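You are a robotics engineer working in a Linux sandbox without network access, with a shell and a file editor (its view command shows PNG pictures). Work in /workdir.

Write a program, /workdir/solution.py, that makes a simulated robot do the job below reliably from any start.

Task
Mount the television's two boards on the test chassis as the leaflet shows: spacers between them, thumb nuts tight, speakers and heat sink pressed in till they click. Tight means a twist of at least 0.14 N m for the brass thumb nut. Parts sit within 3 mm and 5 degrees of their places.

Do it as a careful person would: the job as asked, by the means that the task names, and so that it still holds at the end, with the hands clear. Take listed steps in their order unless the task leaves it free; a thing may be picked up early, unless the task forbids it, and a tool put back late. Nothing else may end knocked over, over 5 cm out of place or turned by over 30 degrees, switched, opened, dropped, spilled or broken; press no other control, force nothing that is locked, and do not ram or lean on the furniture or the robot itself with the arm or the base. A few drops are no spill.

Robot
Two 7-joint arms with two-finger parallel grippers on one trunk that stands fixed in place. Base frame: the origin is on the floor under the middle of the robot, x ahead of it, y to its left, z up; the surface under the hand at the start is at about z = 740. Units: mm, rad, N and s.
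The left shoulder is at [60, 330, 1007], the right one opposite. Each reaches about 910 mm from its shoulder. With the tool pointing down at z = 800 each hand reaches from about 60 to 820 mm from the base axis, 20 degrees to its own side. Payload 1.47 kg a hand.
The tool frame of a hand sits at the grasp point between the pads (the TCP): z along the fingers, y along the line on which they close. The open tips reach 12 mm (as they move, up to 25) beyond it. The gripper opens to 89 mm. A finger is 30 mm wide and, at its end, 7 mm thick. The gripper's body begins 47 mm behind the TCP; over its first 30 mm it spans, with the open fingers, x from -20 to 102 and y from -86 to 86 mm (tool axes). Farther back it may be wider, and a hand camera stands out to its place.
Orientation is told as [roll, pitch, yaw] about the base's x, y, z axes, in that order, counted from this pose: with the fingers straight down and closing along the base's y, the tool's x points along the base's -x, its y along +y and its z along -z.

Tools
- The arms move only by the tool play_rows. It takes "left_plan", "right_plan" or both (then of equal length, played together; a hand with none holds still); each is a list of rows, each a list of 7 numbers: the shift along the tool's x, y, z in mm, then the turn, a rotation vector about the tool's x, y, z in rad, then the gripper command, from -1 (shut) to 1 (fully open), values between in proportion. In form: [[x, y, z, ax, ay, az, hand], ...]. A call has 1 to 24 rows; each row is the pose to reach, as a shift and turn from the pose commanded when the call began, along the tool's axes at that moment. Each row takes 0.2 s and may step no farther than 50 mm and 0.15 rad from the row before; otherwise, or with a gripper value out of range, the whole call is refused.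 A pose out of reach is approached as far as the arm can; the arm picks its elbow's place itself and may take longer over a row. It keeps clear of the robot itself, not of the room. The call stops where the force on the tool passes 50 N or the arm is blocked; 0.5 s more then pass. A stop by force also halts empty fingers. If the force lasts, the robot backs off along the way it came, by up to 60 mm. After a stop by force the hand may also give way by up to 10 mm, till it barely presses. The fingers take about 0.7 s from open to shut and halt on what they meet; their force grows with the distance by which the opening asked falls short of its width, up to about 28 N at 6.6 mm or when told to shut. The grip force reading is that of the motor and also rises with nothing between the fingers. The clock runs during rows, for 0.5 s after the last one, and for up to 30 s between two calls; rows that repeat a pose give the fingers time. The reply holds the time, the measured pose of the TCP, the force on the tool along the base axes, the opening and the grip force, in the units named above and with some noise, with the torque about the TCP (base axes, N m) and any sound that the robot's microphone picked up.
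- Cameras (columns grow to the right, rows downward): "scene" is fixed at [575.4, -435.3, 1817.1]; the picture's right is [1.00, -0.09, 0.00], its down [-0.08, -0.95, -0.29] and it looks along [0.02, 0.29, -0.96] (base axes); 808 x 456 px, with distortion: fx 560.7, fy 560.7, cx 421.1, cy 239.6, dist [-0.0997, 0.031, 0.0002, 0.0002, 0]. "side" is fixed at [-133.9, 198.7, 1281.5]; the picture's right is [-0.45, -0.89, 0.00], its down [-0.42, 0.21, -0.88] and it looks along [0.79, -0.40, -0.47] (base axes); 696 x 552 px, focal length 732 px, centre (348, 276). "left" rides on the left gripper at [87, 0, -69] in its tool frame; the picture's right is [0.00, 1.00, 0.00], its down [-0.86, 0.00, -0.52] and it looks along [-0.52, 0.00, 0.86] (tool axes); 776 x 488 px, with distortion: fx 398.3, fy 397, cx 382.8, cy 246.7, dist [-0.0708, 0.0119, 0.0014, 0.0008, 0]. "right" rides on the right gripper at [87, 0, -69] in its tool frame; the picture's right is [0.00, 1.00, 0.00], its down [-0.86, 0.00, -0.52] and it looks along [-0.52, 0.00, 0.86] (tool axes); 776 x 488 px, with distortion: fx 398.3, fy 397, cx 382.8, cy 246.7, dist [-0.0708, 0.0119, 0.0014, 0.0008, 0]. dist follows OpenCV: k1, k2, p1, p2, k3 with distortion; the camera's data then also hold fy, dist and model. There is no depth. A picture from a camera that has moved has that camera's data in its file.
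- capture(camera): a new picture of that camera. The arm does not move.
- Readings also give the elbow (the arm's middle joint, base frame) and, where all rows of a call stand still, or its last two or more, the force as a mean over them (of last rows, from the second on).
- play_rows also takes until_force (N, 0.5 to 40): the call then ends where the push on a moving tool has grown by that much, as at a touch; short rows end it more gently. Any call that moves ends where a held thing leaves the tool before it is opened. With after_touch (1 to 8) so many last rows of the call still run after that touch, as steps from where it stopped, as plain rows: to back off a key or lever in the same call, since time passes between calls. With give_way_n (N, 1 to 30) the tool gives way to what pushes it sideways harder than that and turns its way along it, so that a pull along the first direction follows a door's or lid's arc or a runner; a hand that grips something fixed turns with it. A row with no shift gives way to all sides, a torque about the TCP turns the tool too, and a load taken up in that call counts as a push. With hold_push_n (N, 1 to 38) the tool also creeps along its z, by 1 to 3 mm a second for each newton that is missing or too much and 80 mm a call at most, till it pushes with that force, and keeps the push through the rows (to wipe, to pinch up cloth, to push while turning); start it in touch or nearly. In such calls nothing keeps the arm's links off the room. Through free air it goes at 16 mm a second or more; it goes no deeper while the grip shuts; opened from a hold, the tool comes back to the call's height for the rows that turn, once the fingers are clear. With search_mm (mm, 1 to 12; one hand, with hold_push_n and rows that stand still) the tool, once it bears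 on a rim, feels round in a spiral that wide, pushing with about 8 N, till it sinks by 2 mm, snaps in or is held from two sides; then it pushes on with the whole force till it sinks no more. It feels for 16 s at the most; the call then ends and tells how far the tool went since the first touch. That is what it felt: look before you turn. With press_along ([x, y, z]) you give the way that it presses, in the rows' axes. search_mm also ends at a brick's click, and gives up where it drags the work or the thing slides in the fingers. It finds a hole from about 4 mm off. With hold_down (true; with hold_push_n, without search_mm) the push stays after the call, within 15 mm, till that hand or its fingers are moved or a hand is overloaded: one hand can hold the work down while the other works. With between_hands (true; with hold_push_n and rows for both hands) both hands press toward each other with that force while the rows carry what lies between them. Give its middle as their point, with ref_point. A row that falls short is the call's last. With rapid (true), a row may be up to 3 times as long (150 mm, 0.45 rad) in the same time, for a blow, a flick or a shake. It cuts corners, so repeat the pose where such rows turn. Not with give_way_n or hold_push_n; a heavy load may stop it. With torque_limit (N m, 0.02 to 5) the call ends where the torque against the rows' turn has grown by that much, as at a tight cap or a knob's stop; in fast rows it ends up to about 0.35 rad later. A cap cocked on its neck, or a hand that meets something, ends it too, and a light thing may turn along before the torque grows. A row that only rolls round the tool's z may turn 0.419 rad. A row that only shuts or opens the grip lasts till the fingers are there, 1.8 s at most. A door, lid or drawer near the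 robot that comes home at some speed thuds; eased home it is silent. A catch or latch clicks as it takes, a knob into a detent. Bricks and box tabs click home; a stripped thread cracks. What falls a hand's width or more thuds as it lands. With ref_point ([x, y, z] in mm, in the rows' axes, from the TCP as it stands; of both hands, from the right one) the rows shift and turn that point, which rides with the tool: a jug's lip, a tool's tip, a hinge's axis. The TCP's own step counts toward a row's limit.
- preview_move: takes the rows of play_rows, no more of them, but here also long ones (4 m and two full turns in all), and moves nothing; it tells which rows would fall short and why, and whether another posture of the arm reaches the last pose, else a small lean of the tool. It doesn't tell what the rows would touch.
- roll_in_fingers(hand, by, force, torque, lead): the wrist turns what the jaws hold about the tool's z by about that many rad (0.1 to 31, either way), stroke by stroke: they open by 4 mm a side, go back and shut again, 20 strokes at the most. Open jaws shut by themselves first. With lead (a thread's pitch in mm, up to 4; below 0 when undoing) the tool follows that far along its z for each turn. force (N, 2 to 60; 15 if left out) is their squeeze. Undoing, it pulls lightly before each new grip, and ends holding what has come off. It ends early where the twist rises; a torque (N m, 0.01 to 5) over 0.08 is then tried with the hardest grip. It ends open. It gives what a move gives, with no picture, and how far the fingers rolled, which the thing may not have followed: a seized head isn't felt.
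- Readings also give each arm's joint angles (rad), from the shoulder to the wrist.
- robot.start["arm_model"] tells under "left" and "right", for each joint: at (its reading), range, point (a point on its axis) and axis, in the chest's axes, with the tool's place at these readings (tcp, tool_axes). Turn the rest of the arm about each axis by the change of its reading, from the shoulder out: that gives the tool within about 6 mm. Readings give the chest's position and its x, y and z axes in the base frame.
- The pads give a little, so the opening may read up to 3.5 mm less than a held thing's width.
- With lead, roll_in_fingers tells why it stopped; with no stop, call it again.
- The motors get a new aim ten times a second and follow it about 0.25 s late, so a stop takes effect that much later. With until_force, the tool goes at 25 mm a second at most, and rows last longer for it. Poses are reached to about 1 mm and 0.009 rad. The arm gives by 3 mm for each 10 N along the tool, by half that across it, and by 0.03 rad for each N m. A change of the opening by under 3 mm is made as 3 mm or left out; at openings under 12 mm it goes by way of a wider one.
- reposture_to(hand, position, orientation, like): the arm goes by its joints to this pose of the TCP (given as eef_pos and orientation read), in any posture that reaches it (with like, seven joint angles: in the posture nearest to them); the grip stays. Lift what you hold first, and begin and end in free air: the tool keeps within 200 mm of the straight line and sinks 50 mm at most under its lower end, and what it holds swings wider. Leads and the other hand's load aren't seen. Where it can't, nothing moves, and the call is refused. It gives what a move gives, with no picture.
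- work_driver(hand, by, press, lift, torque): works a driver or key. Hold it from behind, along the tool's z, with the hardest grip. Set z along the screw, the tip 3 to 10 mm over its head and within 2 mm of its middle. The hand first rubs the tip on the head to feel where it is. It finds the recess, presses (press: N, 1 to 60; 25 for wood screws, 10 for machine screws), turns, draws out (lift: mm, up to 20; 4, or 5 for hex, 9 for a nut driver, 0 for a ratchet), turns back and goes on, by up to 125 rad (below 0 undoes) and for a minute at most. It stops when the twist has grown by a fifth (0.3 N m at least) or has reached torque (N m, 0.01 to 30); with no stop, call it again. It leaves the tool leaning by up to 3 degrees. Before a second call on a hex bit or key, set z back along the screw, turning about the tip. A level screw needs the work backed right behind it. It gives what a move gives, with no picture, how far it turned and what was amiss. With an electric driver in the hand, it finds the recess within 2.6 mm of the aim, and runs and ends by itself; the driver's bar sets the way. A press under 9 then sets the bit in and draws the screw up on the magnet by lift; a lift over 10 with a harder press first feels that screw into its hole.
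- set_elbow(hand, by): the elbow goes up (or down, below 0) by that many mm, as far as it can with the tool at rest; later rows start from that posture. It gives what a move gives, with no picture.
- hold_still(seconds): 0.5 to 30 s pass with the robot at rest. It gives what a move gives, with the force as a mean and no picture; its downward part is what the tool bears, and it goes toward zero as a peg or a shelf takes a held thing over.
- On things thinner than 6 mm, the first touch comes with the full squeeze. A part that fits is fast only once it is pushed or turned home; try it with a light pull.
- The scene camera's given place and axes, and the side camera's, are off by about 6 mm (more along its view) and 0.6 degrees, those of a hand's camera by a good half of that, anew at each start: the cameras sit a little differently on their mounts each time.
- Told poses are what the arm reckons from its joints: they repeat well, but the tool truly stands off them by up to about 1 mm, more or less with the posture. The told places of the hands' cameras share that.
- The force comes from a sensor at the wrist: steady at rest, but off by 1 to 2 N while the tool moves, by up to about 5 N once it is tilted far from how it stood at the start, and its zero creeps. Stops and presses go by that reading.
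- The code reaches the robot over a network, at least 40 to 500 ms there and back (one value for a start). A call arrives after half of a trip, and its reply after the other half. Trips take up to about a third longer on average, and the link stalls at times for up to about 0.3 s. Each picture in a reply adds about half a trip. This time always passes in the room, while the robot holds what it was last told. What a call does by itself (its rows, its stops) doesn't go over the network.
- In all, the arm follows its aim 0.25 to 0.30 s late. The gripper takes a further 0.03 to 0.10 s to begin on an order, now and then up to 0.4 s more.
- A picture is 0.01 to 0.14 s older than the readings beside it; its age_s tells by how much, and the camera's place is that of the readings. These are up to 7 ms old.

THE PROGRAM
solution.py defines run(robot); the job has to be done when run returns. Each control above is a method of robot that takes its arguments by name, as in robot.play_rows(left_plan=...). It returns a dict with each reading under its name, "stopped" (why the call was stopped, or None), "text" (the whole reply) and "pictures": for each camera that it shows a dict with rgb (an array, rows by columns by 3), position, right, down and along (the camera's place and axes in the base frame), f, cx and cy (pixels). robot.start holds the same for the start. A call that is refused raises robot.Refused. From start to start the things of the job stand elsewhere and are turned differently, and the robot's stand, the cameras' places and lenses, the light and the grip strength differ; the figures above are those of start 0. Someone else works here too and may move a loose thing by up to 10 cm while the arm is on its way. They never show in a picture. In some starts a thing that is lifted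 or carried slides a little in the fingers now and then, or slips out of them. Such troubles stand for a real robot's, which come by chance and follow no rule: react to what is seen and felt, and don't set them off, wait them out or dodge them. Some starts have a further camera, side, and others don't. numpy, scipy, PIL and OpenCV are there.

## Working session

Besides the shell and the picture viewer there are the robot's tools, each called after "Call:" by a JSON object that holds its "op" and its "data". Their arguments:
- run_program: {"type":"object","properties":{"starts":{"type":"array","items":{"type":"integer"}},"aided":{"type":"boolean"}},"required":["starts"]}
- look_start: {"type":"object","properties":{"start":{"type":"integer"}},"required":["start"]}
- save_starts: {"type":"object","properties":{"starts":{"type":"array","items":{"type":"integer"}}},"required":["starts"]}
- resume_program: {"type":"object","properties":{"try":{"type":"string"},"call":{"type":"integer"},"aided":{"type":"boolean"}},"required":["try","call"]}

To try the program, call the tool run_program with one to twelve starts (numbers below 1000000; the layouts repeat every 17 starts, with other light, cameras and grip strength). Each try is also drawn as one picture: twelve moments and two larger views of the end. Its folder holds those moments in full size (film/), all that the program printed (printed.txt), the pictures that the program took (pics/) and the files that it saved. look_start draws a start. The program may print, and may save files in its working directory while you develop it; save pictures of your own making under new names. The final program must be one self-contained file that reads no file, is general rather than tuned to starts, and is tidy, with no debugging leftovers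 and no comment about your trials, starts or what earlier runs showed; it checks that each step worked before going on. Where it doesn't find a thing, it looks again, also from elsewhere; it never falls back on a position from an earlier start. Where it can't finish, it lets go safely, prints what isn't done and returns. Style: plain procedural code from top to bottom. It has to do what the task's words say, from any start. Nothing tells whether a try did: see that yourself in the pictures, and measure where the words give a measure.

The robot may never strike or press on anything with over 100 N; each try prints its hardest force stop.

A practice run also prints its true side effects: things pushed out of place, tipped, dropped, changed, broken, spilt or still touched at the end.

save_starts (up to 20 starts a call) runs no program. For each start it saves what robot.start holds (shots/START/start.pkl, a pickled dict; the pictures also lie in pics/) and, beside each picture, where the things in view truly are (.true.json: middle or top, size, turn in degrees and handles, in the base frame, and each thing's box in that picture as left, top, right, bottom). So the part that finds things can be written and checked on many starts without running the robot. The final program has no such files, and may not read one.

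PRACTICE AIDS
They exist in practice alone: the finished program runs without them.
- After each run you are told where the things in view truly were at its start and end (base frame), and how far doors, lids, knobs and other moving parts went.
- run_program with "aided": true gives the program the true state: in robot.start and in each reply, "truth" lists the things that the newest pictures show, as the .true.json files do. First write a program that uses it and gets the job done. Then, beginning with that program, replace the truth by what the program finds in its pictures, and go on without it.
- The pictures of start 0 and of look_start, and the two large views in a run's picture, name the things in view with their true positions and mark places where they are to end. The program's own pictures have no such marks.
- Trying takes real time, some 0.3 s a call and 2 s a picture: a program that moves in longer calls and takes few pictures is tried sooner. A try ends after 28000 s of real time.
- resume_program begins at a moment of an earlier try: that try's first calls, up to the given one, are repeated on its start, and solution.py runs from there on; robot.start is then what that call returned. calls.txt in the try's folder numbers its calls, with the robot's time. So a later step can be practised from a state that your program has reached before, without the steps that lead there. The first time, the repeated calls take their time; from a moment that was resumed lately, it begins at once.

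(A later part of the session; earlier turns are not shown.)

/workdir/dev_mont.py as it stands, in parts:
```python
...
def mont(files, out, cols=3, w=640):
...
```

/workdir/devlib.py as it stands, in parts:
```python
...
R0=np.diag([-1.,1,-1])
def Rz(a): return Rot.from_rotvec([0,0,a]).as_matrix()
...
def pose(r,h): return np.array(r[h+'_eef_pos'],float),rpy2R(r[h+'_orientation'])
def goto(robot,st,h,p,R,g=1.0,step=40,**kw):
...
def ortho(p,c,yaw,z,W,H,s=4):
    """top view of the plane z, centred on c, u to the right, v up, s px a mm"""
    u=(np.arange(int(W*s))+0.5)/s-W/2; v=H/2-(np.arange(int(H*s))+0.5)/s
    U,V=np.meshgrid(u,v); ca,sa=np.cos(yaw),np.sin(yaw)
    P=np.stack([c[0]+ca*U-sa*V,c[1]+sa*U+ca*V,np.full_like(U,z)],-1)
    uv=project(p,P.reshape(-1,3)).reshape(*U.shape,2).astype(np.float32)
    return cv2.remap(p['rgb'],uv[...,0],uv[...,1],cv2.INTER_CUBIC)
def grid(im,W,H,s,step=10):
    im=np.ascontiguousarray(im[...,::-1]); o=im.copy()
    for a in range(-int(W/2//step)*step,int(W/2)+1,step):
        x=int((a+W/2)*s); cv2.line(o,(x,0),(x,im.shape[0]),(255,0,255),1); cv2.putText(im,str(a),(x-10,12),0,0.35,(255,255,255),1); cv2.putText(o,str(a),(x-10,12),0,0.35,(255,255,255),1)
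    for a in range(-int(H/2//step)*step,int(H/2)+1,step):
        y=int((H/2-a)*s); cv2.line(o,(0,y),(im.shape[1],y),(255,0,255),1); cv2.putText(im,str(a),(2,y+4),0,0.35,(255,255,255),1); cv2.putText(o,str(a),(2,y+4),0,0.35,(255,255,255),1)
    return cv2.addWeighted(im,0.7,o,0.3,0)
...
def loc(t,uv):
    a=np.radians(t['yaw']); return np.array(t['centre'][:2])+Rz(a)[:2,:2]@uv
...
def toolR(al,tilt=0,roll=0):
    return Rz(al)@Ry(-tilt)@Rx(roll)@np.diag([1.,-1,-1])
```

```bash
cd /workdir; cat > solution.py <<'E'
import sys,os; sys.path.insert(0,'/workdir')
from devlib import *
np.set_printoptions(precision=2,suppress=True,linewidth=200)
def run(robot):
    st=robot.start
    h='right'
    def tr(n):
        r=robot.capture(camera='scene'); return [t for t in r['truth'] if n in t['name']][0]
    c=[t for t in st['truth'] if 'chassis' in t['name']][0]
    st=goto(robot,st,'left',[250,380,1100],R0)
    al=np.radians(c['yaw']+90); R=toolR(al)
    st=goto(robot,st,h,[600,-100,900],R)
    p0,Ra=pose(st,h); cp=p0.copy(); cR=Ra.copy()
    for d in ([0,0,0,0,0,0],[.2,0,0,0,0,0],[.2,0,0,0,0,0],[.5,0,0,0,0,0],[.5,0,0,0,0,0],[-.5,0,0,0,0,0],[-.5,0,0,0,0,0],[2,0,0,0,0,0],[2,0,0,0,0,0],[-2,0,0,0,0,0],[-2,0,0,0,0,0],[0,0,10,0,0,0],[0,0,10,0,0,0],[0,0,-10,0,0,0],[0,0,-10,0,0,0],
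              [0,0,0,0,0,.001],[0,0,0,0,0,.001],[0,0,0,0,0,.003],[0,0,0,0,0,.003],[0,0,0,0,0,.006],[0,0,0,0,0,.006],[0,0,0,0,0,.02],[0,0,0,0,0,.02],[0,0,0,0,0,-.02],[0,0,0,0,0,-.02],[0,0,0,.004,0,0],[0,0,0,.004,0,0],[0,0,0,.1,0,0],[0,0,0,-.1,0,0]):
        st=robot.play_rows(right_plan=[[*map(float,d),1]]); cp=cp+cR@d[:3]; cR=cR@Rot.from_rotvec(d[3:]).as_matrix(); p,Ra=pose(st,h)
        print(d,cR.T@(p-cp),1000*Rot.from_matrix(cR.T@Ra).as_rotvec())
    for uv,dist in (((72,-47),110),((-72,-47),50)):
        R=toolR(al,0.12)
        xy=loc(c,uv); tip=np.r_[xy,755]; T=tip-25*R[:,2]
        st=goto(robot,st,h,T+[0,0,70],R,-0.3)
        st=goto(robot,st,h,T,R,-0.3,step=5,until_force=8); print(st['stopped'],st['right_eef_pos'],T)
        st=robot.play_rows(right_plan=[[0,0,0,0,0,0,-1]]); print(st['right_finger_gap'],st['right_contact_force'])
        for k in range(2):
            st=goto(robot,st,h,T+Rz(al)@[-dist*(k+1)/2,0,0],R,-1,step=6); c=tr('chassis'); print(st['stopped'],st['right_contact_force'],st['right_torque'],c['centre'],c['yaw'])
        st=robot.play_rows(right_plan=[[0,0,0,0,0,0,-0.3]])
        st=goto(robot,st,h,pose(st,h)[0]+[0,0,80],R,-0.3)
E
```

```text
(no output)
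```

Call:
{"op": "run_program", "data": {"starts": [5], "aided": true}}

```text
start 5: the program ran to its end; ended at 64 s after 49 calls; force stops 0; side effects: none; picture: runs/007_start5/film.png
truly, at the start (base frame, mm): steel test chassis middle [716.0, 25.0, 771.0], turned -45.0 degrees; orange television supply board middle [820.0, -263.0, 771.0], turned -42.0 degrees; green television signal board middle [919.0, -155.0, 770.0], turned -42.0 degrees; white nylon spacer middle [445.0, 186.0, 761.0], turned -46.0 degrees; white nylon spacer middle [508.0, 119.0, 761.0], turned -46.0 degrees; white nylon spacer middle [408.0, 151.0, 761.0], turned -46.0 degrees; white nylon spacer middle [472.0, 84.0, 761.0], turned -46.0 degrees; brass thumb nut middle [440.0, 118.0, 754.0], turned -46.0 degrees; brass thumb nut middle [370.0, 115.0, 754.0], turned -46.0 degrees; brass thumb nut middle [402.0, 81.0, 754.0], turned -46.0 degrees; brass thumb nut middle [431.0, 35.0, 754.0], turned 121.0 degrees; finned heat sink middle [476.0, 152.0, 756.0], turned -46.0 degrees; black oblong speaker middle [512.0, 234.0, 759.0], turned -46.0 degrees; black oblong speaker middle [560.0, 183.0, 759.0], turned -46.0 degrees; pegged parts board middle [476.0, 152.0, 748.0], turned -46.0 degrees
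truly, at the end (base frame, mm): steel test chassis middle [636.0, -67.0, 771.0], turned -50.0 degrees; orange television supply board middle [823.0, -266.0, 771.0], turned -43.0 degrees; green television signal board middle [921.0, -158.0, 770.0], turned -42.0 degrees; white nylon spacer middle [445.0, 186.0, 761.0], turned -46.0 degrees; white nylon spacer middle [508.0, 119.0, 761.0], turned -46.0 degrees; white nylon spacer middle [408.0, 151.0, 761.0], turned -46.0 degrees; white nylon spacer middle [472.0, 84.0, 761.0], turned -46.0 degrees; brass thumb nut middle [440.0, 118.0, 754.0], turned -46.0 degrees; brass thumb nut middle [370.0, 115.0, 754.0], turned -46.0 degrees; brass thumb nut middle [402.0, 81.0, 754.0], turned -46.0 degrees; brass thumb nut middle [431.0, 35.0, 754.0], turned 121.0 degrees; finned heat sink middle [476.0, 152.0, 756.0], turned -46.0 degrees; black oblong speaker middle [512.0, 234.0, 759.0], turned -46.0 degrees; black oblong speaker middle [560.0, 183.0, 759.0], turned -46.0 degrees; pegged parts board middle [476.0, 152.0, 748.0], turned -46.0 degrees; ribbed board rest middle [872.0, -212.0, 750.0], turned -42.0 degrees
truly, parts that move: door turns from 0 (shut) to 100 (open) degrees: 0 at the start, 0 to 0 on the way, 0 at the end
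[0, 0, 0, 0, 0, 0] [-0.49 -0.07  0.1 ] [ 0.   -0.01 -2.  ]
[0.2, 0, 0, 0, 0, 0] [-0.62 -0.14  0.1 ] [-1.01  2.02  6.99]
[0.2, 0, 0, 0, 0, 0] [-0.82 -0.    0.1 ] [-1.01  2.02  6.99]
[0.5, 0, 0, 0, 0, 0] [-0.19 -0.85  0.3 ] [-1.    0.02  7.  ]
[0.5, 0, 0, 0, 0, 0] [-0.69 -0.7   0.1 ] [-1.01  2.02  6.99]
[-0.5, 0, 0, 0, 0, 0] [-0.19 -0.7   0.1 ] [-1.    0.02  7.  ]
[-0.5, 0, 0, 0, 0, 0] [-0.54 -0.    0.1 ] [-1.01  2.02  6.99]
[2, 0, 0, 0, 0, 0] [-0.63 -0.35  0.3 ] [-1.    0.02  7.  ]
[2, 0, 0, 0, 0, 0] [-0.01 -0.55  0.6 ] [-1.    0.02  7.  ]
[-2, 0, 0, 0, 0, 0] [-0.49 -0.35  0.3 ] [-1.01  2.02  6.99]
[-2, 0, 0, 0, 0, 0] [-0.05 -0.21  0.6 ] [-1.01  2.02  6.99]
[0, 0, 10, 0, 0, 0] [-0.54  0.04  0.4 ] [-1.01  2.02  6.99]
[0, 0, 10, 0, 0, 0] [-0.47  0.15 -0.  ] [-1.    0.02  7.  ]
[0, 0, -10, 0, 0, 0] [-0.19  0.11  0.6 ] [-1.01  2.02  6.99]
[0, 0, -10, 0, 0, 0] [-0.4 -0.   0. ] [-2.01  2.02  6.99]
[0, 0, 0, 0, 0, 0.001] [-0.47 -0.07  0.5 ] [-1.    0.02  6.  ]
[0, 0, 0, 0, 0, 0.001] [-0.4  0.   0.4] [-1.    2.03  4.99]
[0, 0, 0, 0, 0, 0.003] [-0.47 -0.07  0.4 ] [-1.    0.03  2.  ]
[0, 0, 0, 0, 0, 0.003] [-0.47 -0.07  0.4 ] [-1.    0.03 -1.  ]
[0, 0, 0, 0, 0, 0.006] [-0.47 -0.06  0.4 ] [-1.    2.06  0.99]
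[0, 0, 0, 0, 0, 0.006] [-0.4   0.01  0.4 ] [-1.    2.09  3.99]
[0, 0, 0, 0, 0, 0.02] [-0.21 -0.48  0.4 ] [0.   2.17 1.99]
[0, 0, 0, 0, 0, 0.02] [-0.22 -0.48  0.4 ] [0.   2.25 2.99]
[0, 0, 0, 0, 0, -0.02] [-0.07 -0.77  0.7 ] [-1.    2.18  4.99]
[0, 0, 0, 0, 0, -0.02] [ 0.01 -0.84  0.7 ] [-0.   1.1  4. ]
[0, 0, 0, 0.004, 0, 0] [ 0.01 -0.84  0.71] [-4.    1.1   3.99]
[0, 0, 0, 0.004, 0, 0] [ 0.01 -0.84  0.71] [-8.    1.11  3.99]
[0, 0, 0, 0.1, 0, 0] [ 0.35 -1.42  0.66] [-4.    2.07 -0.23]
[0, 0, 0, -0.1, 0, 0] [-0.06 -1.06  0.21] [2.   1.13 3.99]
None [731.8, -61.5, 778.6] [731.56 -61.26 779.82]
11.5 [0.2, -0.7, 0.1]
None [0.7, 3.3, -0.5] [0.13, 0.06, 0.03] [691.0, -5.0, 771.0] -55.0
None [-0.5, 4.7, -1.2] [0.09, 0.05, 0.06] [662.0, -48.0, 771.0] -60.0
None [583.5, -11.4, 780.7] [583.18 -11.26 779.82]
11.5 [-1.3, 1.0, 0.2]
None [4.6, 4.3, 0.6] [0.12, -0.03, 0.0] [652.0, -57.0, 771.0] -56.0
None [5.6, 4.4, 3.7] [0.05, -0.09, -0.03] [636.0, -67.0, 771.0] -50.0
```

```bash
cd /workdir
python3 - <<'E'
from devlib import *
sh=pickle.load(open('v/shots12.pkl','rb'))
a=np.radians(-91)
r1=np.hstack([grid(ortho(sh[i],[459,77],a,764,50,50,10),50,50,10,5) for i in (12,14,16)])
r2=np.hstack([grid(ortho(sh[14],[409,78],a,761,50,50,10),50,50,10,5),grid(ortho(sh[14],[408,32],a,774,50,50,10),50,50,10,5),grid(ortho(sh[17],[409,78],a,761,50,50,10),50,50,10,5)])
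r3=np.hstack([grid(ortho(sh[12],[540,40],a+np.pi/2,770,100,50,7.5),100,50,7.5,5),grid(ortho(sh[16],[540,40],a+np.pi/2,770,100,50,7.5),100,50,7.5,5)])
cv2.imwrite('v/a.png',np.vstack([r1,r2,r3]))
E
```

```text
(no output)
```

View /workdir/v/a.png

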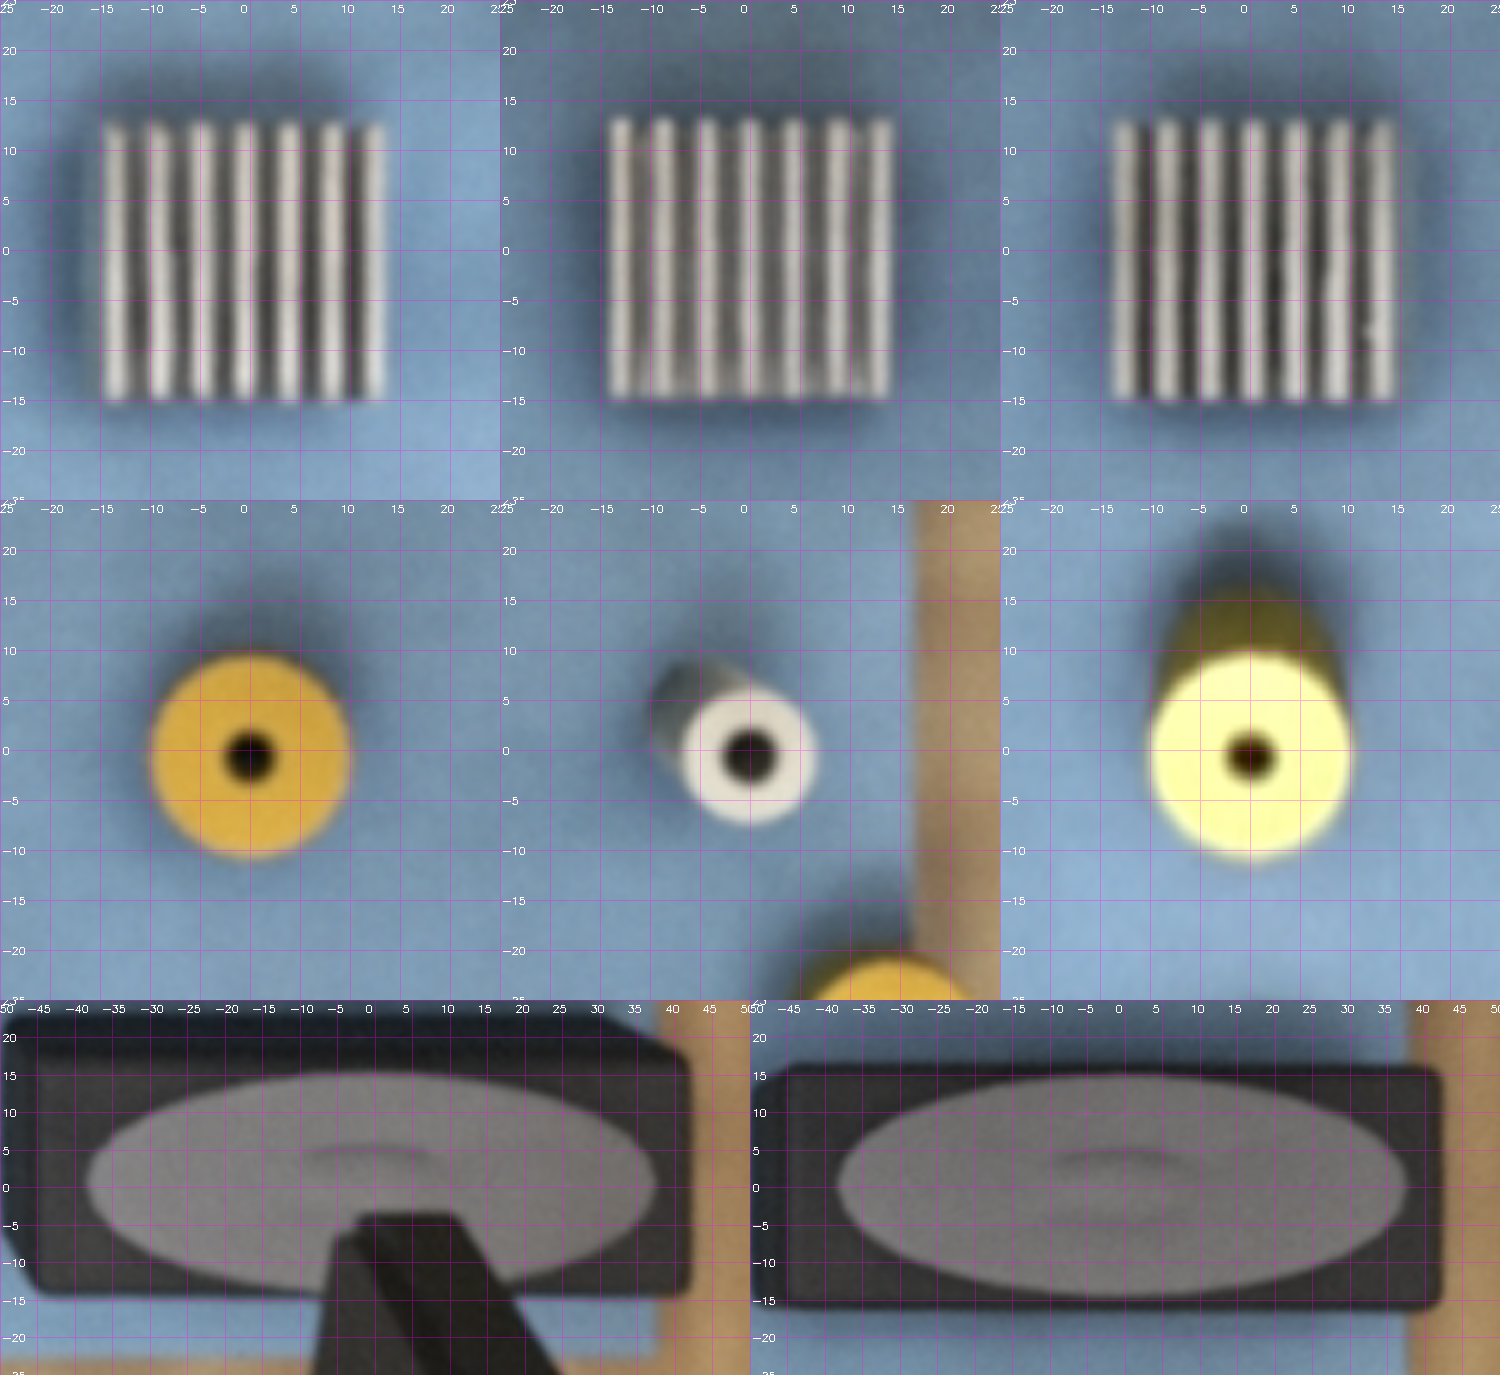

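```bash
cd /workdir; mkdir -p src; cat > src/a_head.py <<'E'
"""Mount the television's two boards on the test chassis, in the order of the leaflet.

Lengths are in mm, angles in rad. A pose is a 4 x 4 matrix in the base frame. A thing's own
frame has its origin in the middle of its underside; on the chassis, the boards and their rest,
x runs along the chassis and y toward the two studs that stand closer together.
"""
import cv2
import numpy as np
from scipy.optimize import least_squares
from scipy.spatial.transform import Rotation

E
cat > src/b_models.py <<'E'
# ---------------------------------------------------------------- what the things look like

WOOD, BLUE, BROWN = (190, 155, 110), (120, 155, 185), (105, 72, 50)
STEEL, BLACK, GREY, WHITE = (190, 190, 185), (38, 38, 38), (120, 120, 120), (232, 228, 218)
ORANGE, GREEN, BRASS, YELLOW = (205, 110, 30), (45, 125, 70), (205, 160, 55), (220, 180, 50)

# Weights of red, green and blue that make the inside of an outline brighter than the outside.
LIGHT, DARK = (0.33, 0.33, 0.33), (-0.33, -0.33, -0.33)
REDDER, BLUER, GREENER = (1, 0, 0), (0, 0, 1), (-1, 1, 0)
COOLER, WARMER = (-0.8, 0, 1), (0.8, 0, -1)

STUDS = [(-72, -47), (-72, 47), (58, 47), (72, -47)]
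SEATS = [(-123, 0), (123, 0)]
CHIP = (4, 30)


def box(x, y, width, depth):
    return np.array([[-1, -1], [1, -1], [1, 1], [-1, 1]]) * [width / 2, depth / 2] + [x, y]


def oval(x, y, width, depth=None, corners=32):
    angles = np.arange(corners) * 2 * np.pi / corners
    return np.c_[x + width / 2 * np.cos(angles), y + (depth or width) / 2 * np.sin(angles)]


def outline(corners, low, high, weights, step=4.0):
    """Edge points of an upright prism: rows of x, y, low z, high z, outward normal, weights."""
    rows = []
    for a, b in zip(corners, np.roll(corners, -1, axis=0)):
        length = np.linalg.norm(b - a)
        count = max(1, int(length / step))
        normal = np.array([b[1] - a[1], a[0] - b[0]]) / length
        rows += [[*(a + (b - a) * (i + 0.5) / count), low, high, *normal, *weights]
                 for i in range(count)]
    return np.array(rows)


def clip_corners(x, way):
    half = np.array([[20.4, 18], [20.4, 48.4], [-20.4, 48.4], [-20.4, 18],
                     [-17.4, 18], [-17.4, 45.4], [17.4, 45.4], [17.4, 18]])
    return half * way + [x, 0]


def model(name, size, level, scale, turn, ground, paint, edges):
    """A thing: its size, the height and pixels per mm of its drawing, the turn after which it
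    looks the same (0 if it is round), what it lies on, its drawing and its edges."""
    return dict(name=name, size=np.array(size, float), level=level, scale=scale, turn=turn,
                ground=ground, paint=paint, edges=np.vstack(edges))


PLATE = 6.0
CLIPS = [clip_corners(x, way) for x, _ in SEATS for way in (1, -1)]
PLATE_EDGE = outline(box(0, 0, 300, 150), PLATE, PLATE, COOLER, 5)
CHASSIS = model("chassis", (300, 150, 62), PLATE, 0.5, np.pi, [WOOD],
                [(box(0, 0, 300, 150), STEEL)] + [(clip, BLACK) for clip in CLIPS],
                [PLATE_EDGE] + [outline(clip, PLATE, PLATE + 6, DARK, 3) for clip in CLIPS])

RINGS = [(oval(x, y, 14), WHITE) for x, y in STUDS] + [(oval(x, y, 6), BLACK) for x, y in STUDS]
RING_EDGES = [outline(oval(x, y, 14), 2, 2, BLUER) for x, y in STUDS]
SUPPLY = model("supply board", (170, 120, 22), 4, 0.5, 2 * np.pi, [BROWN],
               [(box(0, 0, 170, 120), ORANGE), (box(0, 0, 15, 90), WHITE),
                (box(-46, 2, 28, 26), YELLOW), (oval(46, 6, 21), GREY)] + RINGS,
               RING_EDGES + [outline(box(0, 0, 170, 120), 2, 2, WARMER, 8)])
SIGNAL = model("signal board", (170, 120, 20), 4, 0.5, 2 * np.pi, [BROWN],
               [(box(0, 0, 170, 120), GREEN), (box(0, -16, 74, 14), BLACK),
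                (box(*CHIP, 30, 30), BLACK), (box(*CHIP, 14, 14), STEEL),
                (box(-78, 14, 14, 15), WHITE), (box(-78, -10, 14, 15), WHITE),
                (box(42, -45, 16, 18), STEEL)] + RINGS,
               RING_EDGES + [outline(box(0, 0, 170, 120), 2, 2, GREENER, 8)])
REST = model("board rest", (200, 290, 20), 8, 0.5, np.pi, [WOOD],
             [(box(0, 0, 200, 290), BROWN)],
             [outline(box(0, 0, 200, 290), 0, 8, DARK, 5)])
PARTS_BOARD = model("parts board", (140, 270, 8), 8, 0.3, np.pi, [WOOD],
                    [(box(0, 0, 140, 270), BLUE)],
                    [outline(box(0, 0, 140, 270), 0, 8, COOLER, 5)])

SPEAKER = model("speaker", (34, 90, 22), 22, 1.0, np.pi, [BLUE, WOOD],
                [(box(0, 0, 34, 90), BLACK), (oval(0, 0, 29, 76), GREY)],
                [outline(oval(0, 0, 29, 76, 64), 22, 22, LIGHT),
                 outline(box(0, 0, 34, 90), 0, 19, DARK)])
SPACER = model("spacer", (13, 13, 26), 26, 2.0, 0, [BLUE, WOOD],
               [(oval(0, 0, 13), WHITE), (oval(0, 0, 6), BLACK)],
               [outline(oval(0, 0, 13), 26, 26, LIGHT), outline(oval(0, 0, 6, corners=20), 26, 26, DARK)])
NUT = model("thumb nut", (20, 20, 13), 13, 1.5, 0, [BLUE, WOOD],
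            [(oval(0, 0, 20), BRASS), (oval(0, 0, 5.4), BLACK)],
            [outline(oval(0, 0, 20), 13, 13, REDDER), outline(oval(0, 0, 5.4, corners=20), 13, 13, DARK)])
FINS = [box(x, 0, 1.9, 28) for x in np.linspace(-13.05, 13.05, 7)]
HEAT_SINK = model("heat sink", (28, 28, 16), 16, 2.0, np.pi, [BLUE, WOOD],
                  [(box(0, 0, 28, 28), (70, 70, 68))] + [(fin, STEEL) for fin in FINS],
                  [outline(fin, 16, 16, REDDER, 5) for fin in FINS])

E
cat > src/c_geom.py <<'E'
# ---------------------------------------------------------------- geometry

def frame(x=0.0, y=0.0, z=0.0, yaw=0.0):
    return displacement([x, y, z, 0, 0, yaw])


def displacement(six):
    """The pose of a shift and a rotation vector."""
    pose = np.eye(4)
    pose[:3, 3] = six[:3]
    pose[:3, :3] = Rotation.from_rotvec(six[3:]).as_matrix()
    return pose


def difference(a, b):
    """Shift and rotation vector from pose a to pose b, in the axes of a."""
    step = np.linalg.inv(a) @ b
    return np.r_[step[:3, 3], Rotation.from_matrix(step[:3, :3]).as_rotvec()]


def apply(pose, points):
    return np.asarray(points, float) @ pose[:3, :3].T + pose[:3, 3]


def yaw_of(pose):
    return np.arctan2(pose[1, 0], pose[0, 0])


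def wrap(angle):
    return (angle + np.pi) % (2 * np.pi) - np.pi


def raised(pose, by):
    return frame(z=by) @ pose


def apart(a, b):
    """Level distance between two poses."""
    return np.linalg.norm(a[:2, 3] - b[:2, 3])


E
cat > src/d_vision.py <<'E'
# ---------------------------------------------------------------- vision

def make_view(picture):
    """A picture with its camera's pose, lens and the mask of its usable pixels."""
    camera = np.eye(4)
    camera[:3] = np.c_[picture["right"], picture["down"], picture["along"], picture["position"]]
    rgb = cv2.GaussianBlur(np.asarray(picture["rgb"], np.float32), (0, 0), 0.7)
    return dict(rgb=rgb, camera=camera, usable=np.ones(rgb.shape[:2], np.float32),
                focal=np.array([picture["f"], picture.get("fy", picture["f"])]),
                centre=np.array([picture["cx"], picture["cy"]]),
                dist=np.array(picture.get("dist", np.zeros(5)), float))


def project(view, points, camera=None):
    """Pixels of points; those far outside the field of view land outside the picture."""
    local = apply(np.linalg.inv(view["camera"] if camera is None else camera), points)
    x, y = np.clip(local[..., :2] / np.maximum(local[..., 2:], 1.0), -1.5, 1.5).T
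    k1, k2, p1, p2, k3 = view["dist"]
    r2 = x * x + y * y
    gain = 1 + r2 * (k1 + r2 * (k2 + r2 * k3))
    bent = np.array([x * gain + 2 * p1 * x * y + p2 * (r2 + 2 * x * x),
                     y * gain + 2 * p2 * x * y + p1 * (r2 + 2 * y * y)]).T
    return bent * view["focal"] + view["centre"]


def sample(image, pixels):
    pixels = pixels.astype(np.float32)
    return cv2.remap(image, pixels[..., 0], pixels[..., 1], cv2.INTER_LINEAR)


def mask_fingers(view, tool, gap):
    """Mark the pixels that the hand's own fingers cover."""
    tip = tip_length(gap)
    for side in (-1, 1):
        for section in ([(0, 8, 0), (0, 13, 10), (0, 16, 40)], [(0, 26, 36), (-6, 34, 50), (-6, 50, 66)]):
            corners = [[x, side * (gap / 2 + y), tip - back]
                       for inner, outer, back in section for y in (inner, outer) for x in (-16, 16)]
            hull = cv2.convexHull(project(view, apply(tool, corners)).round().astype(np.int32))
            cv2.fillConvexPoly(view["usable"], hull, 0)
            cv2.polylines(view["usable"], [hull], True, 0, 3)


def tip_length(gap):
    """How far the fingertips stand beyond the TCP at an opening."""
    return np.interp(gap, [0, 20, 45, 70, 89], [24.3, 25.0, 23.6, 18.8, 12.5])


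def colour_features(rgb):
    """Brightness and two hues, on which light and colour cast act mostly as offsets."""
    red, green, blue = np.moveaxis(rgb, -1, 0)
    total = red + green + blue + 40
    return np.dstack([np.log(total), 3 * (red - blue) / total,
                      3 * (2 * green - red - blue) / total]).astype(np.float32)


def drawing(thing, ground):
    """The thing seen from above on a ground colour, as colour features."""
    fine = 4 * thing["scale"]
    width, depth = 2 * np.ceil((thing["size"][:2] * 0.53 + 2) * thing["scale"]).astype(int) + 1
    image = np.full((4 * depth, 4 * width, 3), ground, np.float32)
    for corners, colour in thing["paint"]:
        pixels = corners * fine + [2 * width - 0.5, 2 * depth - 0.5]
        cv2.fillPoly(image, [(pixels * 16).round().astype(np.int32)], colour, shift=4)
    image = cv2.resize(image, (width, depth), interpolation=cv2.INTER_AREA)
    return colour_features(cv2.GaussianBlur(image, (0, 0), 0.9))


def match_drawing(view, thing, around, radius, yaw_range=np.pi, most=1):
    """The poses within a radius of another, on its level, where the picture is most like the
    thing's drawing, as (likeness, pose), best first."""
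    scale, diagonal = thing["scale"], np.linalg.norm(thing["size"][:2])
    half = int((radius + 0.55 * diagonal + 4) * scale)
    steps = np.arange(-half, half + 1) / scale
    grid = np.dstack([*np.meshgrid(steps, steps), np.full((len(steps),) * 2, thing["level"])])
    pixels = project(view, apply(around, grid))
    seen = sample(view["usable"], pixels) > 0.99
    if seen.sum() < 0.5 * thing["size"][0] * thing["size"][1] * scale ** 2:
        return []
    top = colour_features(sample(view["rgb"], pixels))
    top[~seen] = np.median(top[seen], axis=0)
    drawings = [drawing(thing, ground) for ground in thing["ground"]]
    yaw_range = min(yaw_range, thing["turn"] / 2)
    best = np.full(top.shape[:2], -1.0, np.float32)
    best_yaw = np.zeros_like(best)
    for yaw in np.linspace(-yaw_range, yaw_range, 2 * int(np.ceil(yaw_range / 0.07)) + 1):
        turn = cv2.getRotationMatrix2D((half, half), np.degrees(yaw), 1)
        turned = cv2.warpAffine(top, turn, best.shape, borderMode=cv2.BORDER_REPLICATE)
        likeness = np.max([cv2.matchTemplate(turned, d, cv2.TM_CCOEFF_NORMED) for d in drawings], axis=0)
        likeness = np.pad(likeness, [(n // 2, n // 2) for n in drawings[0].shape[:2]])
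        likeness = cv2.warpAffine(likeness, turn, best.shape, flags=cv2.INTER_LINEAR | cv2.WARP_INVERSE_MAP)
        best_yaw[likeness > best] = yaw
        best = np.maximum(best, likeness)
    best[~seen | (np.hypot(grid[..., 0], grid[..., 1]) > radius)] = -1
    found = []
    while len(found) < most and best.max() > 0.3:
        row, column = np.unravel_index(best.argmax(), best.shape)
        found.append((best[row, column], around @ frame(steps[column], steps[row], 0, best_yaw[row, column])))
        cv2.circle(best, (int(column), int(row)), int(0.8 * thing["size"][:2].min() * scale), -1, -1)
    return found


def find_edges(view, edges, pose, camera, reach):
    """For a thing's edge points in view: the point, the pixel of the strongest fitting edge
    within reach, the direction across it, and whether there was such an edge."""
    eye = apply(np.linalg.inv(pose), camera[:3, 3])
    facing = np.sum((eye[:2] - edges[:, :2]) * edges[:, 4:6], axis=1) > 0
    points = np.c_[edges[:, :2], np.where(facing, edges[:, 2], edges[:, 3])]
    tangents = np.c_[-edges[:, 5], edges[:, 4], np.zeros(len(edges))]
    pixels = project(view, apply(pose, points), camera)
    along = project(view, apply(pose, points + 0.2 * tangents), camera) - pixels
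    along /= np.linalg.norm(along, axis=1, keepdims=True) + 1e-9
    across = np.c_[-along[:, 1], along[:, 0]]
    offsets = np.arange(-reach - 1, reach + 1.1, 0.5)
    lines = pixels[:, None] + offsets[:, None] * across[:, None]
    profile = sum(sample(view["rgb"], lines + k * along[:, None]) for k in (-1, 0, 1)) / 3
    profile = np.einsum("nsc,nc->ns", profile, edges[:, 6:9])
    slope = profile[:, :-2] - profile[:, 2:]
    inner = slope[:, 1:-1]
    peaks = (inner >= slope[:, :-2]) & (inner > slope[:, 2:])
    index = np.argmax(inner * peaks * np.exp(-0.5 * (offsets[2:-2] / reach) ** 2), axis=1)
    before, peak, after = (slope[np.arange(len(edges)), index + k] for k in (0, 1, 2))
    found = (peak > 3.5) & (peak >= before) & (peak > after)
    offset = offsets[index + 2] + 0.25 * (before - after) / np.minimum(before - 2 * peak + after, -1e-3)
    ends = pixels[:, None] + np.array([-2.0, 0, 2.0])[:, None] * across[:, None]
    seen = sample(view["usable"], ends).min(axis=1) > 0.99
    return points[seen], (pixels + offset[:, None] * across)[seen], across[seen], found[seen]


def fit_edges(views, edges, pose, freedom, reaches=(6, 3, 2), camera_freedom=np.zeros(6)):
    """Fit a pose, and if freed a correction of the camera's mount, to the edges in the views.

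    The freedoms are the spreads to expect in the three shifts and turns, 0 for fixed. Returns
    the pose, the correction, the share of visible edge points that fit and their number."""
    spread = np.r_[freedom, camera_freedom]
    free = spread > 0

    def unpack(values):
        full = np.zeros(12)
        full[free] = values * spread[free]
        return pose @ displacement(full[:6]), displacement(full[6:])

    def misses(values, matches):
        fitted, mount = unpack(values)
        return np.concatenate([
            np.sum((project(view, apply(fitted, points), view["camera"] @ mount) - pixels) * across, axis=1)[found]
            for view, (points, pixels, across, found) in zip(views, matches)])

    values = np.zeros(free.sum())
    for reach in reaches:
        fitted, mount = unpack(values)
        matches = [find_edges(view, edges, fitted, view["camera"] @ mount, reach) for view in views]
        soft = max(0.4, reach / 5)

        def cost(values):
            miss = misses(values, matches) / soft
            return np.r_[np.sign(miss) * np.sqrt(np.log1p(miss ** 2)), 0.7 * values]

        values = least_squares(cost, values, max_nfev=15).x
    good = int(np.sum(np.abs(misses(values, matches)) < 1.3))
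    return *unpack(values), good / max(1, sum(len(match[0]) for match in matches)), good


E
cat > dev_geo.py <<'E'
import pickle,glob
exec(''.join(open(f).read() for f in sorted(glob.glob('src/[a-d]_*.py'))))
import devlib
np.set_printoptions(precision=3,suppress=True,linewidth=200)
def viewof(p):
    v=make_view(p); T=np.eye(4); T[:3,3]=p['tcp'][0]; T[:3,:3]=p['tcp'][1]; mask_fingers(v,T,p['gap']); return v
def overlay(v,edges,pose,cam=None,reach=2):
    im=v['rgb'][...,::-1].copy(); im[v['usable']<1]=im[v['usable']<1]*0.7+[60,0,0]
    im=np.clip(im,0,255).astype(np.uint8)
    if edges is not None:
        pts,px,ac,f=find_edges(v,edges,pose,v['camera'] if cam is None else cam,reach)
        pp=project(v,apply(pose,pts),cam)
        for a,b,ok in zip(pp,px,f):
            cv2.circle(im,tuple((a*16).astype(int)),12,(0,255,0) if ok and np.linalg.norm(a-b)<1.3 else (0,0,255),-1,cv2.LINE_AA,4)
    return im
if __name__=='__main__':
    sh=pickle.load(open('v/shots12.pkl','rb'))
    V=[viewof(p) for p in sh]
    import time
    for th,idx,c,z in ((CHASSIS,range(6),(482,-163),740),(SUPPLY,range(6,12),(362,-495),760),(SIGNAL,range(6,12),(508,-497),760),(REST,range(21,24),(435,-496),740),(PARTS_BOARD,range(12,18),(459,77),740),(SPEAKER,range(12,18),(540,40),748),(SPACER,range(12,18),(458,31),748),(NUT,range(12,18),(409,78),748),(HEAT_SINK,range(12,18),(459,77),748)):
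        print(th['name']); 
        for i in idx:
            t=time.time(); m=match_drawing(V[i],th,frame(*c,z,-1.4),25)
            if not m: print('   none'); continue
            P,_,q,n=fit_edges([V[i]],th['edges'],m[0][1],[5,5,0,0,0,.1 if th['turn'] else 0])
            print('  ',round(float(m[0][0]),2),P[:3,3],np.degrees(yaw_of(P)).round(2),round(q,2),n,round(time.time()-t,2)); P0=P
        P,_,q,n=fit_edges([V[i] for i in idx],th['edges'],P0,[5,5,5,0,0,.1 if th['turn'] else 0]); print('   all',P[:3,3],q)
    from dev_mont import mont
    mont([overlay(V[i],None,None) for i in (0,18,19)]+[overlay(V[22],REST['edges'],frame(435,-495.5,740,np.radians(-90.76)))],'v/a.png',2,776)
E
python3 dev_geo.py
```

```text
chassis
   0.67 [ 480.712 -163.204  740.   ] -89.36 0.8 349 0.29
   0.57 [ 479.326 -163.141  740.   ] -89.49 0.66 255 0.28
   0.69 [ 481.479 -162.735  740.   ] -89.41 0.72 260 0.29
   0.67 [ 480.628 -161.905  740.   ] -89.47 0.77 289 0.29
   0.67 [ 481.305 -161.93   740.   ] -89.43 0.74 321 0.29
   0.64 [ 478.96  -161.709  740.   ] -89.47 0.73 291 0.29
   all [ 480.838 -162.666  741.486] 0.6701461377870563
supply board
   0.58 [ 361.906 -494.908  760.   ] -90.76 0.96 151 0.31
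   0.37 [ 361.491 -494.565  760.   ] -90.79 0.97 189 0.31
   0.62 [ 362.039 -494.65   760.   ] -90.75 0.98 191 0.3
   0.43 [ 361.72  -494.048  760.   ] -90.79 0.97 188 0.29
   0.55 [ 361.59  -494.267  760.   ] -90.77 0.98 154 0.29
   0.42 [ 361.628 -493.989  760.   ] -90.77 0.94 189 0.28
   all [ 362.068 -494.399  760.67 ] 0.9672131147540983
signal board
   0.68 [ 508.13  -496.922  760.   ] -90.77 0.96 151 0.29
   0.74 [ 507.816 -496.522  760.   ] -90.75 0.98 171 0.29
   0.74 [ 508.093 -496.541  760.   ] -90.69 0.98 196 0.29
   0.7 [ 507.671 -496.026  760.   ] -90.77 0.98 190 0.3
   0.67 [ 507.517 -496.12   760.   ] -90.71 0.98 154 0.29
   0.71 [ 507.62  -496.007  760.   ] -90.76 0.95 190 0.28
   all [ 507.744 -496.285  760.308] 0.9529520295202952
board rest
   none
   none
   none
   all [ 502.756 -496.814  747.154] 0.2
parts board
   0.5 [458.239  77.107 740.   ] -91.13 0.74 105 0.12
   0.43 [457.276  76.326 740.   ] -91.16 0.53 80 0.12
   0.5 [458.701  76.506 740.   ] -91.11 0.68 111 0.13
   0.46 [457.248  77.024 740.   ] -91.15 0.64 94 0.13
   0.49 [458.739  76.899 740.   ] -91.18 0.54 75 0.13
   0.46 [448.49   77.121 740.   ] -90.86 0.49 65 0.13
   all [455.737  76.906 738.377] 0.6221461187214612
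speaker
   0.47 [539.561  40.56  748.   ] -91.09 0.98 98 0.36
   0.32 [539.568  46.636 748.   ] -93.21 0.14 17 0.35
   0.66 [539.861  40.263 748.   ] -91.1 0.94 117 0.34
   0.78 [539.298  40.448 748.   ] -91.16 1.0 121 0.35
   0.72 [539.617  40.221 748.   ] -91.15 1.0 124 0.34
   0.59 [539.092  40.019 748.   ] -91.23 1.0 102 0.37
   all [539.405  40.264 748.361] 0.9437229437229437
spacer
   0.82 [457.142  31.465 748.   ] -80.21 1.0 52 0.02
   0.55 [457.258  31.205 748.   ] -80.21 1.0 52 0.02
   0.86 [457.248  31.073 748.   ] -80.21 1.0 52 0.02
   0.83 [457.179  31.065 748.   ] -80.21 1.0 52 0.02
   0.86 [457.01   30.954 748.   ] -80.21 1.0 52 0.02
   0.81 [457.222  31.03  748.   ] -80.21 1.0 52 0.02
   all [457.136  31.055 747.725] 1.0
thumb nut
   0.88 [408.028  78.38  748.   ] -80.21 1.0 52 0.02
   0.71 [408.325  78.235 748.   ] -80.21 1.0 52 0.02
   0.94 [408.254  77.917 748.   ] -80.21 1.0 52 0.02
   0.65 [408.387  77.803 748.   ] -80.21 1.0 52 0.02
   0.93 [408.198  77.729 748.   ] -80.21 1.0 52 0.02
   0.49 [408.465  77.936 748.   ] -80.21 1.0 52 0.02
   all [408.067  77.978 747.367] 1.0
heat sink
   0.8 [457.686  77.434 748.   ] -90.93 1.0 84 0.51
   0.75 [458.316  77.205 748.   ] -91.06 1.0 84 0.49
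   0.62 [458.063  76.967 748.   ] -91.09 1.0 84 0.48
   0.79 [458.269  76.826 748.   ] -91.26 1.0 84 0.47
   0.8 [457.899  76.724 748.   ] -91.28 1.0 84 0.47
   0.41 [458.193  76.811 748.   ] -91.28 1.0 84 0.5
   all [457.992  76.961 747.183] 0.996031746031746
```

View /workdir/v/a.png

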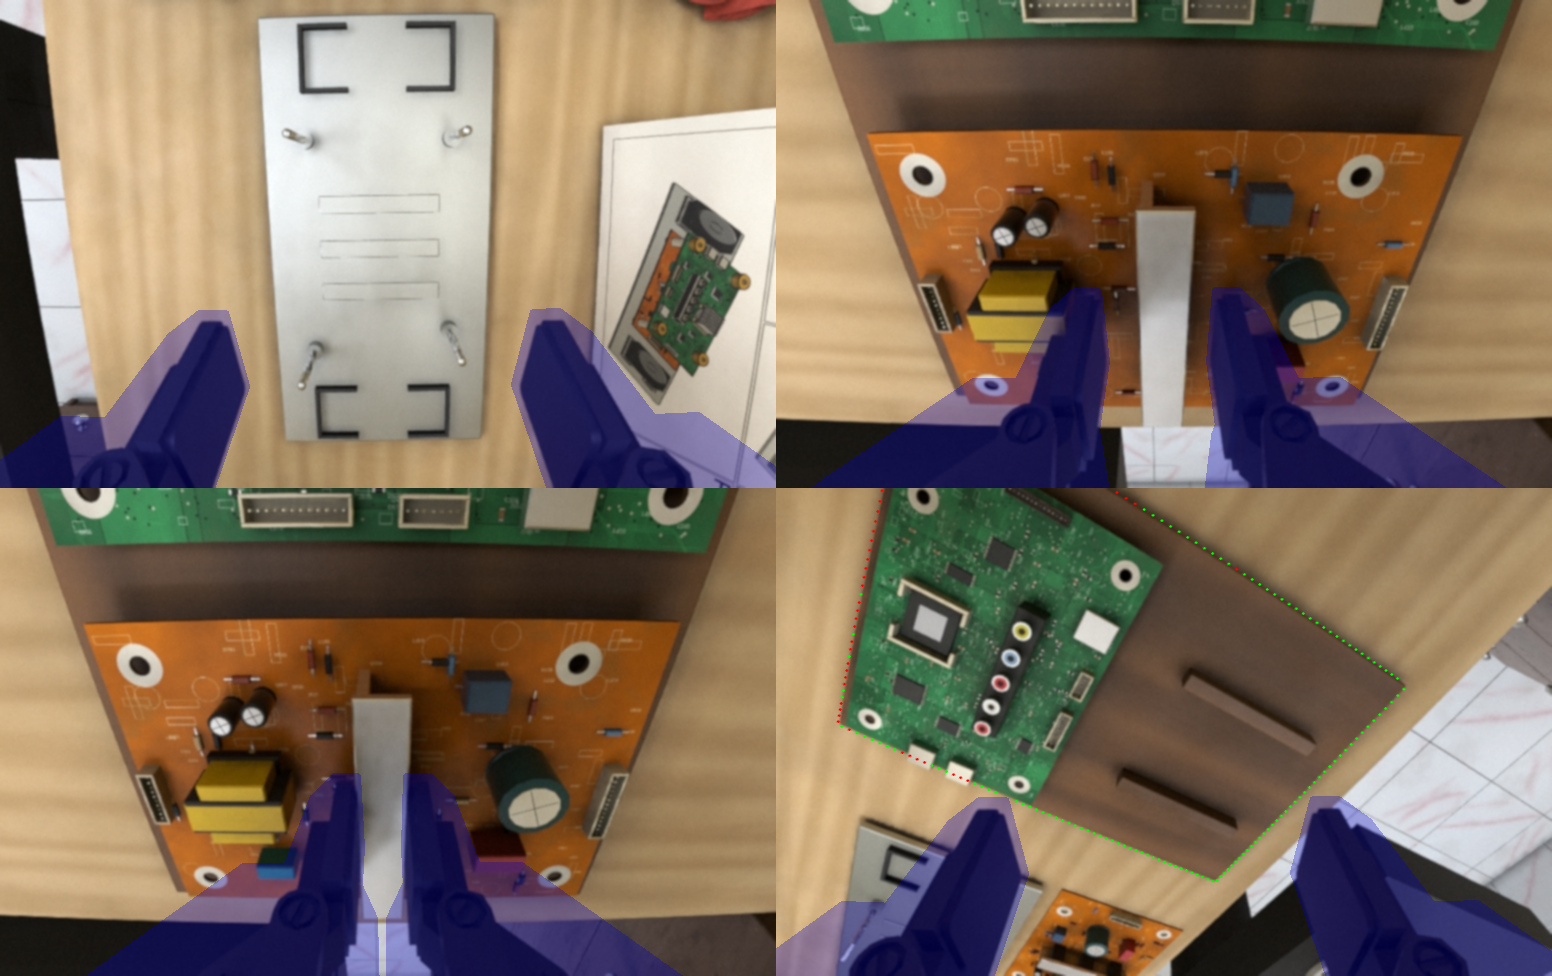

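```bash
cd /workdir; cat > dev_chgeo.py <<'E'
from dev_geo import *
sh=pickle.load(open('v/shots12.pkl','rb'))
V=[viewof(p) for p in sh[:6]]
def build(g):
    pz,ch,sx,ox,oy,ix,iy,e,W,D=g
    half=np.array([[ox,e],[ox,oy],[-ox,oy],[-ox,e],[-ix,e],[-ix,iy],[ix,iy],[ix,e]])
    ref=[outline(box(0,0,300,150),0,0,COOLER,5)]+[outline(c,0,0,DARK,3) for c in CLIPS]
    shapes=[box(0,0,W,D)]+[half*w+[x,0] for x in(-sx,sx) for w in (1,-1)]
    base=[box(0,0,300,150)]+CLIPS
    out=[]
    for k,(sp,b) in enumerate(zip(shapes,base)):
        rows=[]
        for i in range(len(sp)):
            a,c=sp[i],sp[(i+1)%len(sp)]; L=np.linalg.norm(b[i]-b[(i+1)%len(b)]); n=max(1,int(L/(5 if k==0 else 3)))
            nr=np.array([c[1]-a[1],a[0]-c[0]])/np.linalg.norm(c-a)
            rows+=[[*(a+(c-a)*(j+.5)/n),pz,pz+(ch if k else 0),*nr,*(DARK if k else COOLER)] for j in range(n)]
        out.append(rows)
    return np.vstack(out)
g=np.array([7,6,123,20.4,48.4,17.4,45.4,18,300,150.]); off=np.zeros((6,3))
P=frame(481.5,-162.7,740,np.radians(-89.43))
def pts(E,pose,cam):
    eye=apply(np.linalg.inv(pose),cam[:3,3]); facing=np.sum((eye[:2]-E[:,:2])*E[:,4:6],axis=1)>0
    return np.c_[E[:,:2],np.where(facing,E[:,2],E[:,3])]
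x=np.r_[g,np.zeros(3),np.zeros(12)]
for reach in (4,3,2,2):
    E=build(x[:10]); M=[]
    for i,v in enumerate(V):
        Pi=P@frame(*(x[10:12]+x[13+2*i:15+2*i]),0,x[12]); u=dict(v); u['usable']=np.ones_like(v['usable'])
        allp=pts(E,Pi,v['camera']); p,px,ac,f=find_edges(v,E,Pi,v['camera'],reach)
        idx=[np.argmin(np.linalg.norm(allp-q,axis=1)) for q in p]; M.append((np.array(idx)[f],px[f],ac[f]))
    def res(x):
        E=build(x[:10]); r=[]
        for i,(v,(idx,px,ac)) in enumerate(zip(V,M)):
            Pi=P@frame(*(x[10:12]+x[13+2*i:15+2*i]),0,x[12])
            r.append(np.sum((project(v,apply(Pi,pts(E,Pi,v['camera'])[idx]))-px)*ac,1))
        return np.r_[np.concatenate(r),x[13:]*3]
    r=least_squares(res,x,loss='cauchy',f_scale=.4); x=r.x; print(x[:13],x[13:],np.median(np.abs(r.fun)))
E
python3 dev_chgeo.py
```

```text
[  8.066   5.052 122.73   20.697  48.932  18.121  46.22   18.38  298.639 148.607   0.266  -0.169  -0.001] [-0.068 -0.392  0.244 -1.052  0.102  0.25  -1.019 -0.058 -0.558  0.108 -0.895 -1.219] 0.15887562016651147
[  8.002   5.055 122.768  20.697  48.942  18.125  46.229  18.412 298.71  148.657   0.282  -0.18   -0.001] [-0.067 -0.393  0.243 -1.073  0.088  0.254 -1.049 -0.061 -0.601  0.121 -0.913 -1.264] 0.16517766820603205
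[  8.018   5.063 122.756  20.696  48.936  18.124  46.223  18.417 298.693 148.647   0.281  -0.176  -0.001] [-0.067 -0.397  0.238 -1.069  0.087  0.254 -1.048 -0.061 -0.588  0.115 -0.913 -1.256] 0.16076739285987568
[  7.995   5.062 122.769  20.697  48.94   18.127  46.228  18.416 298.719 148.659   0.284  -0.179  -0.001] [-0.065 -0.394  0.244 -1.075  0.085  0.255 -1.053 -0.061 -0.596  0.119 -0.914 -1.266] 0.160877660509974
```

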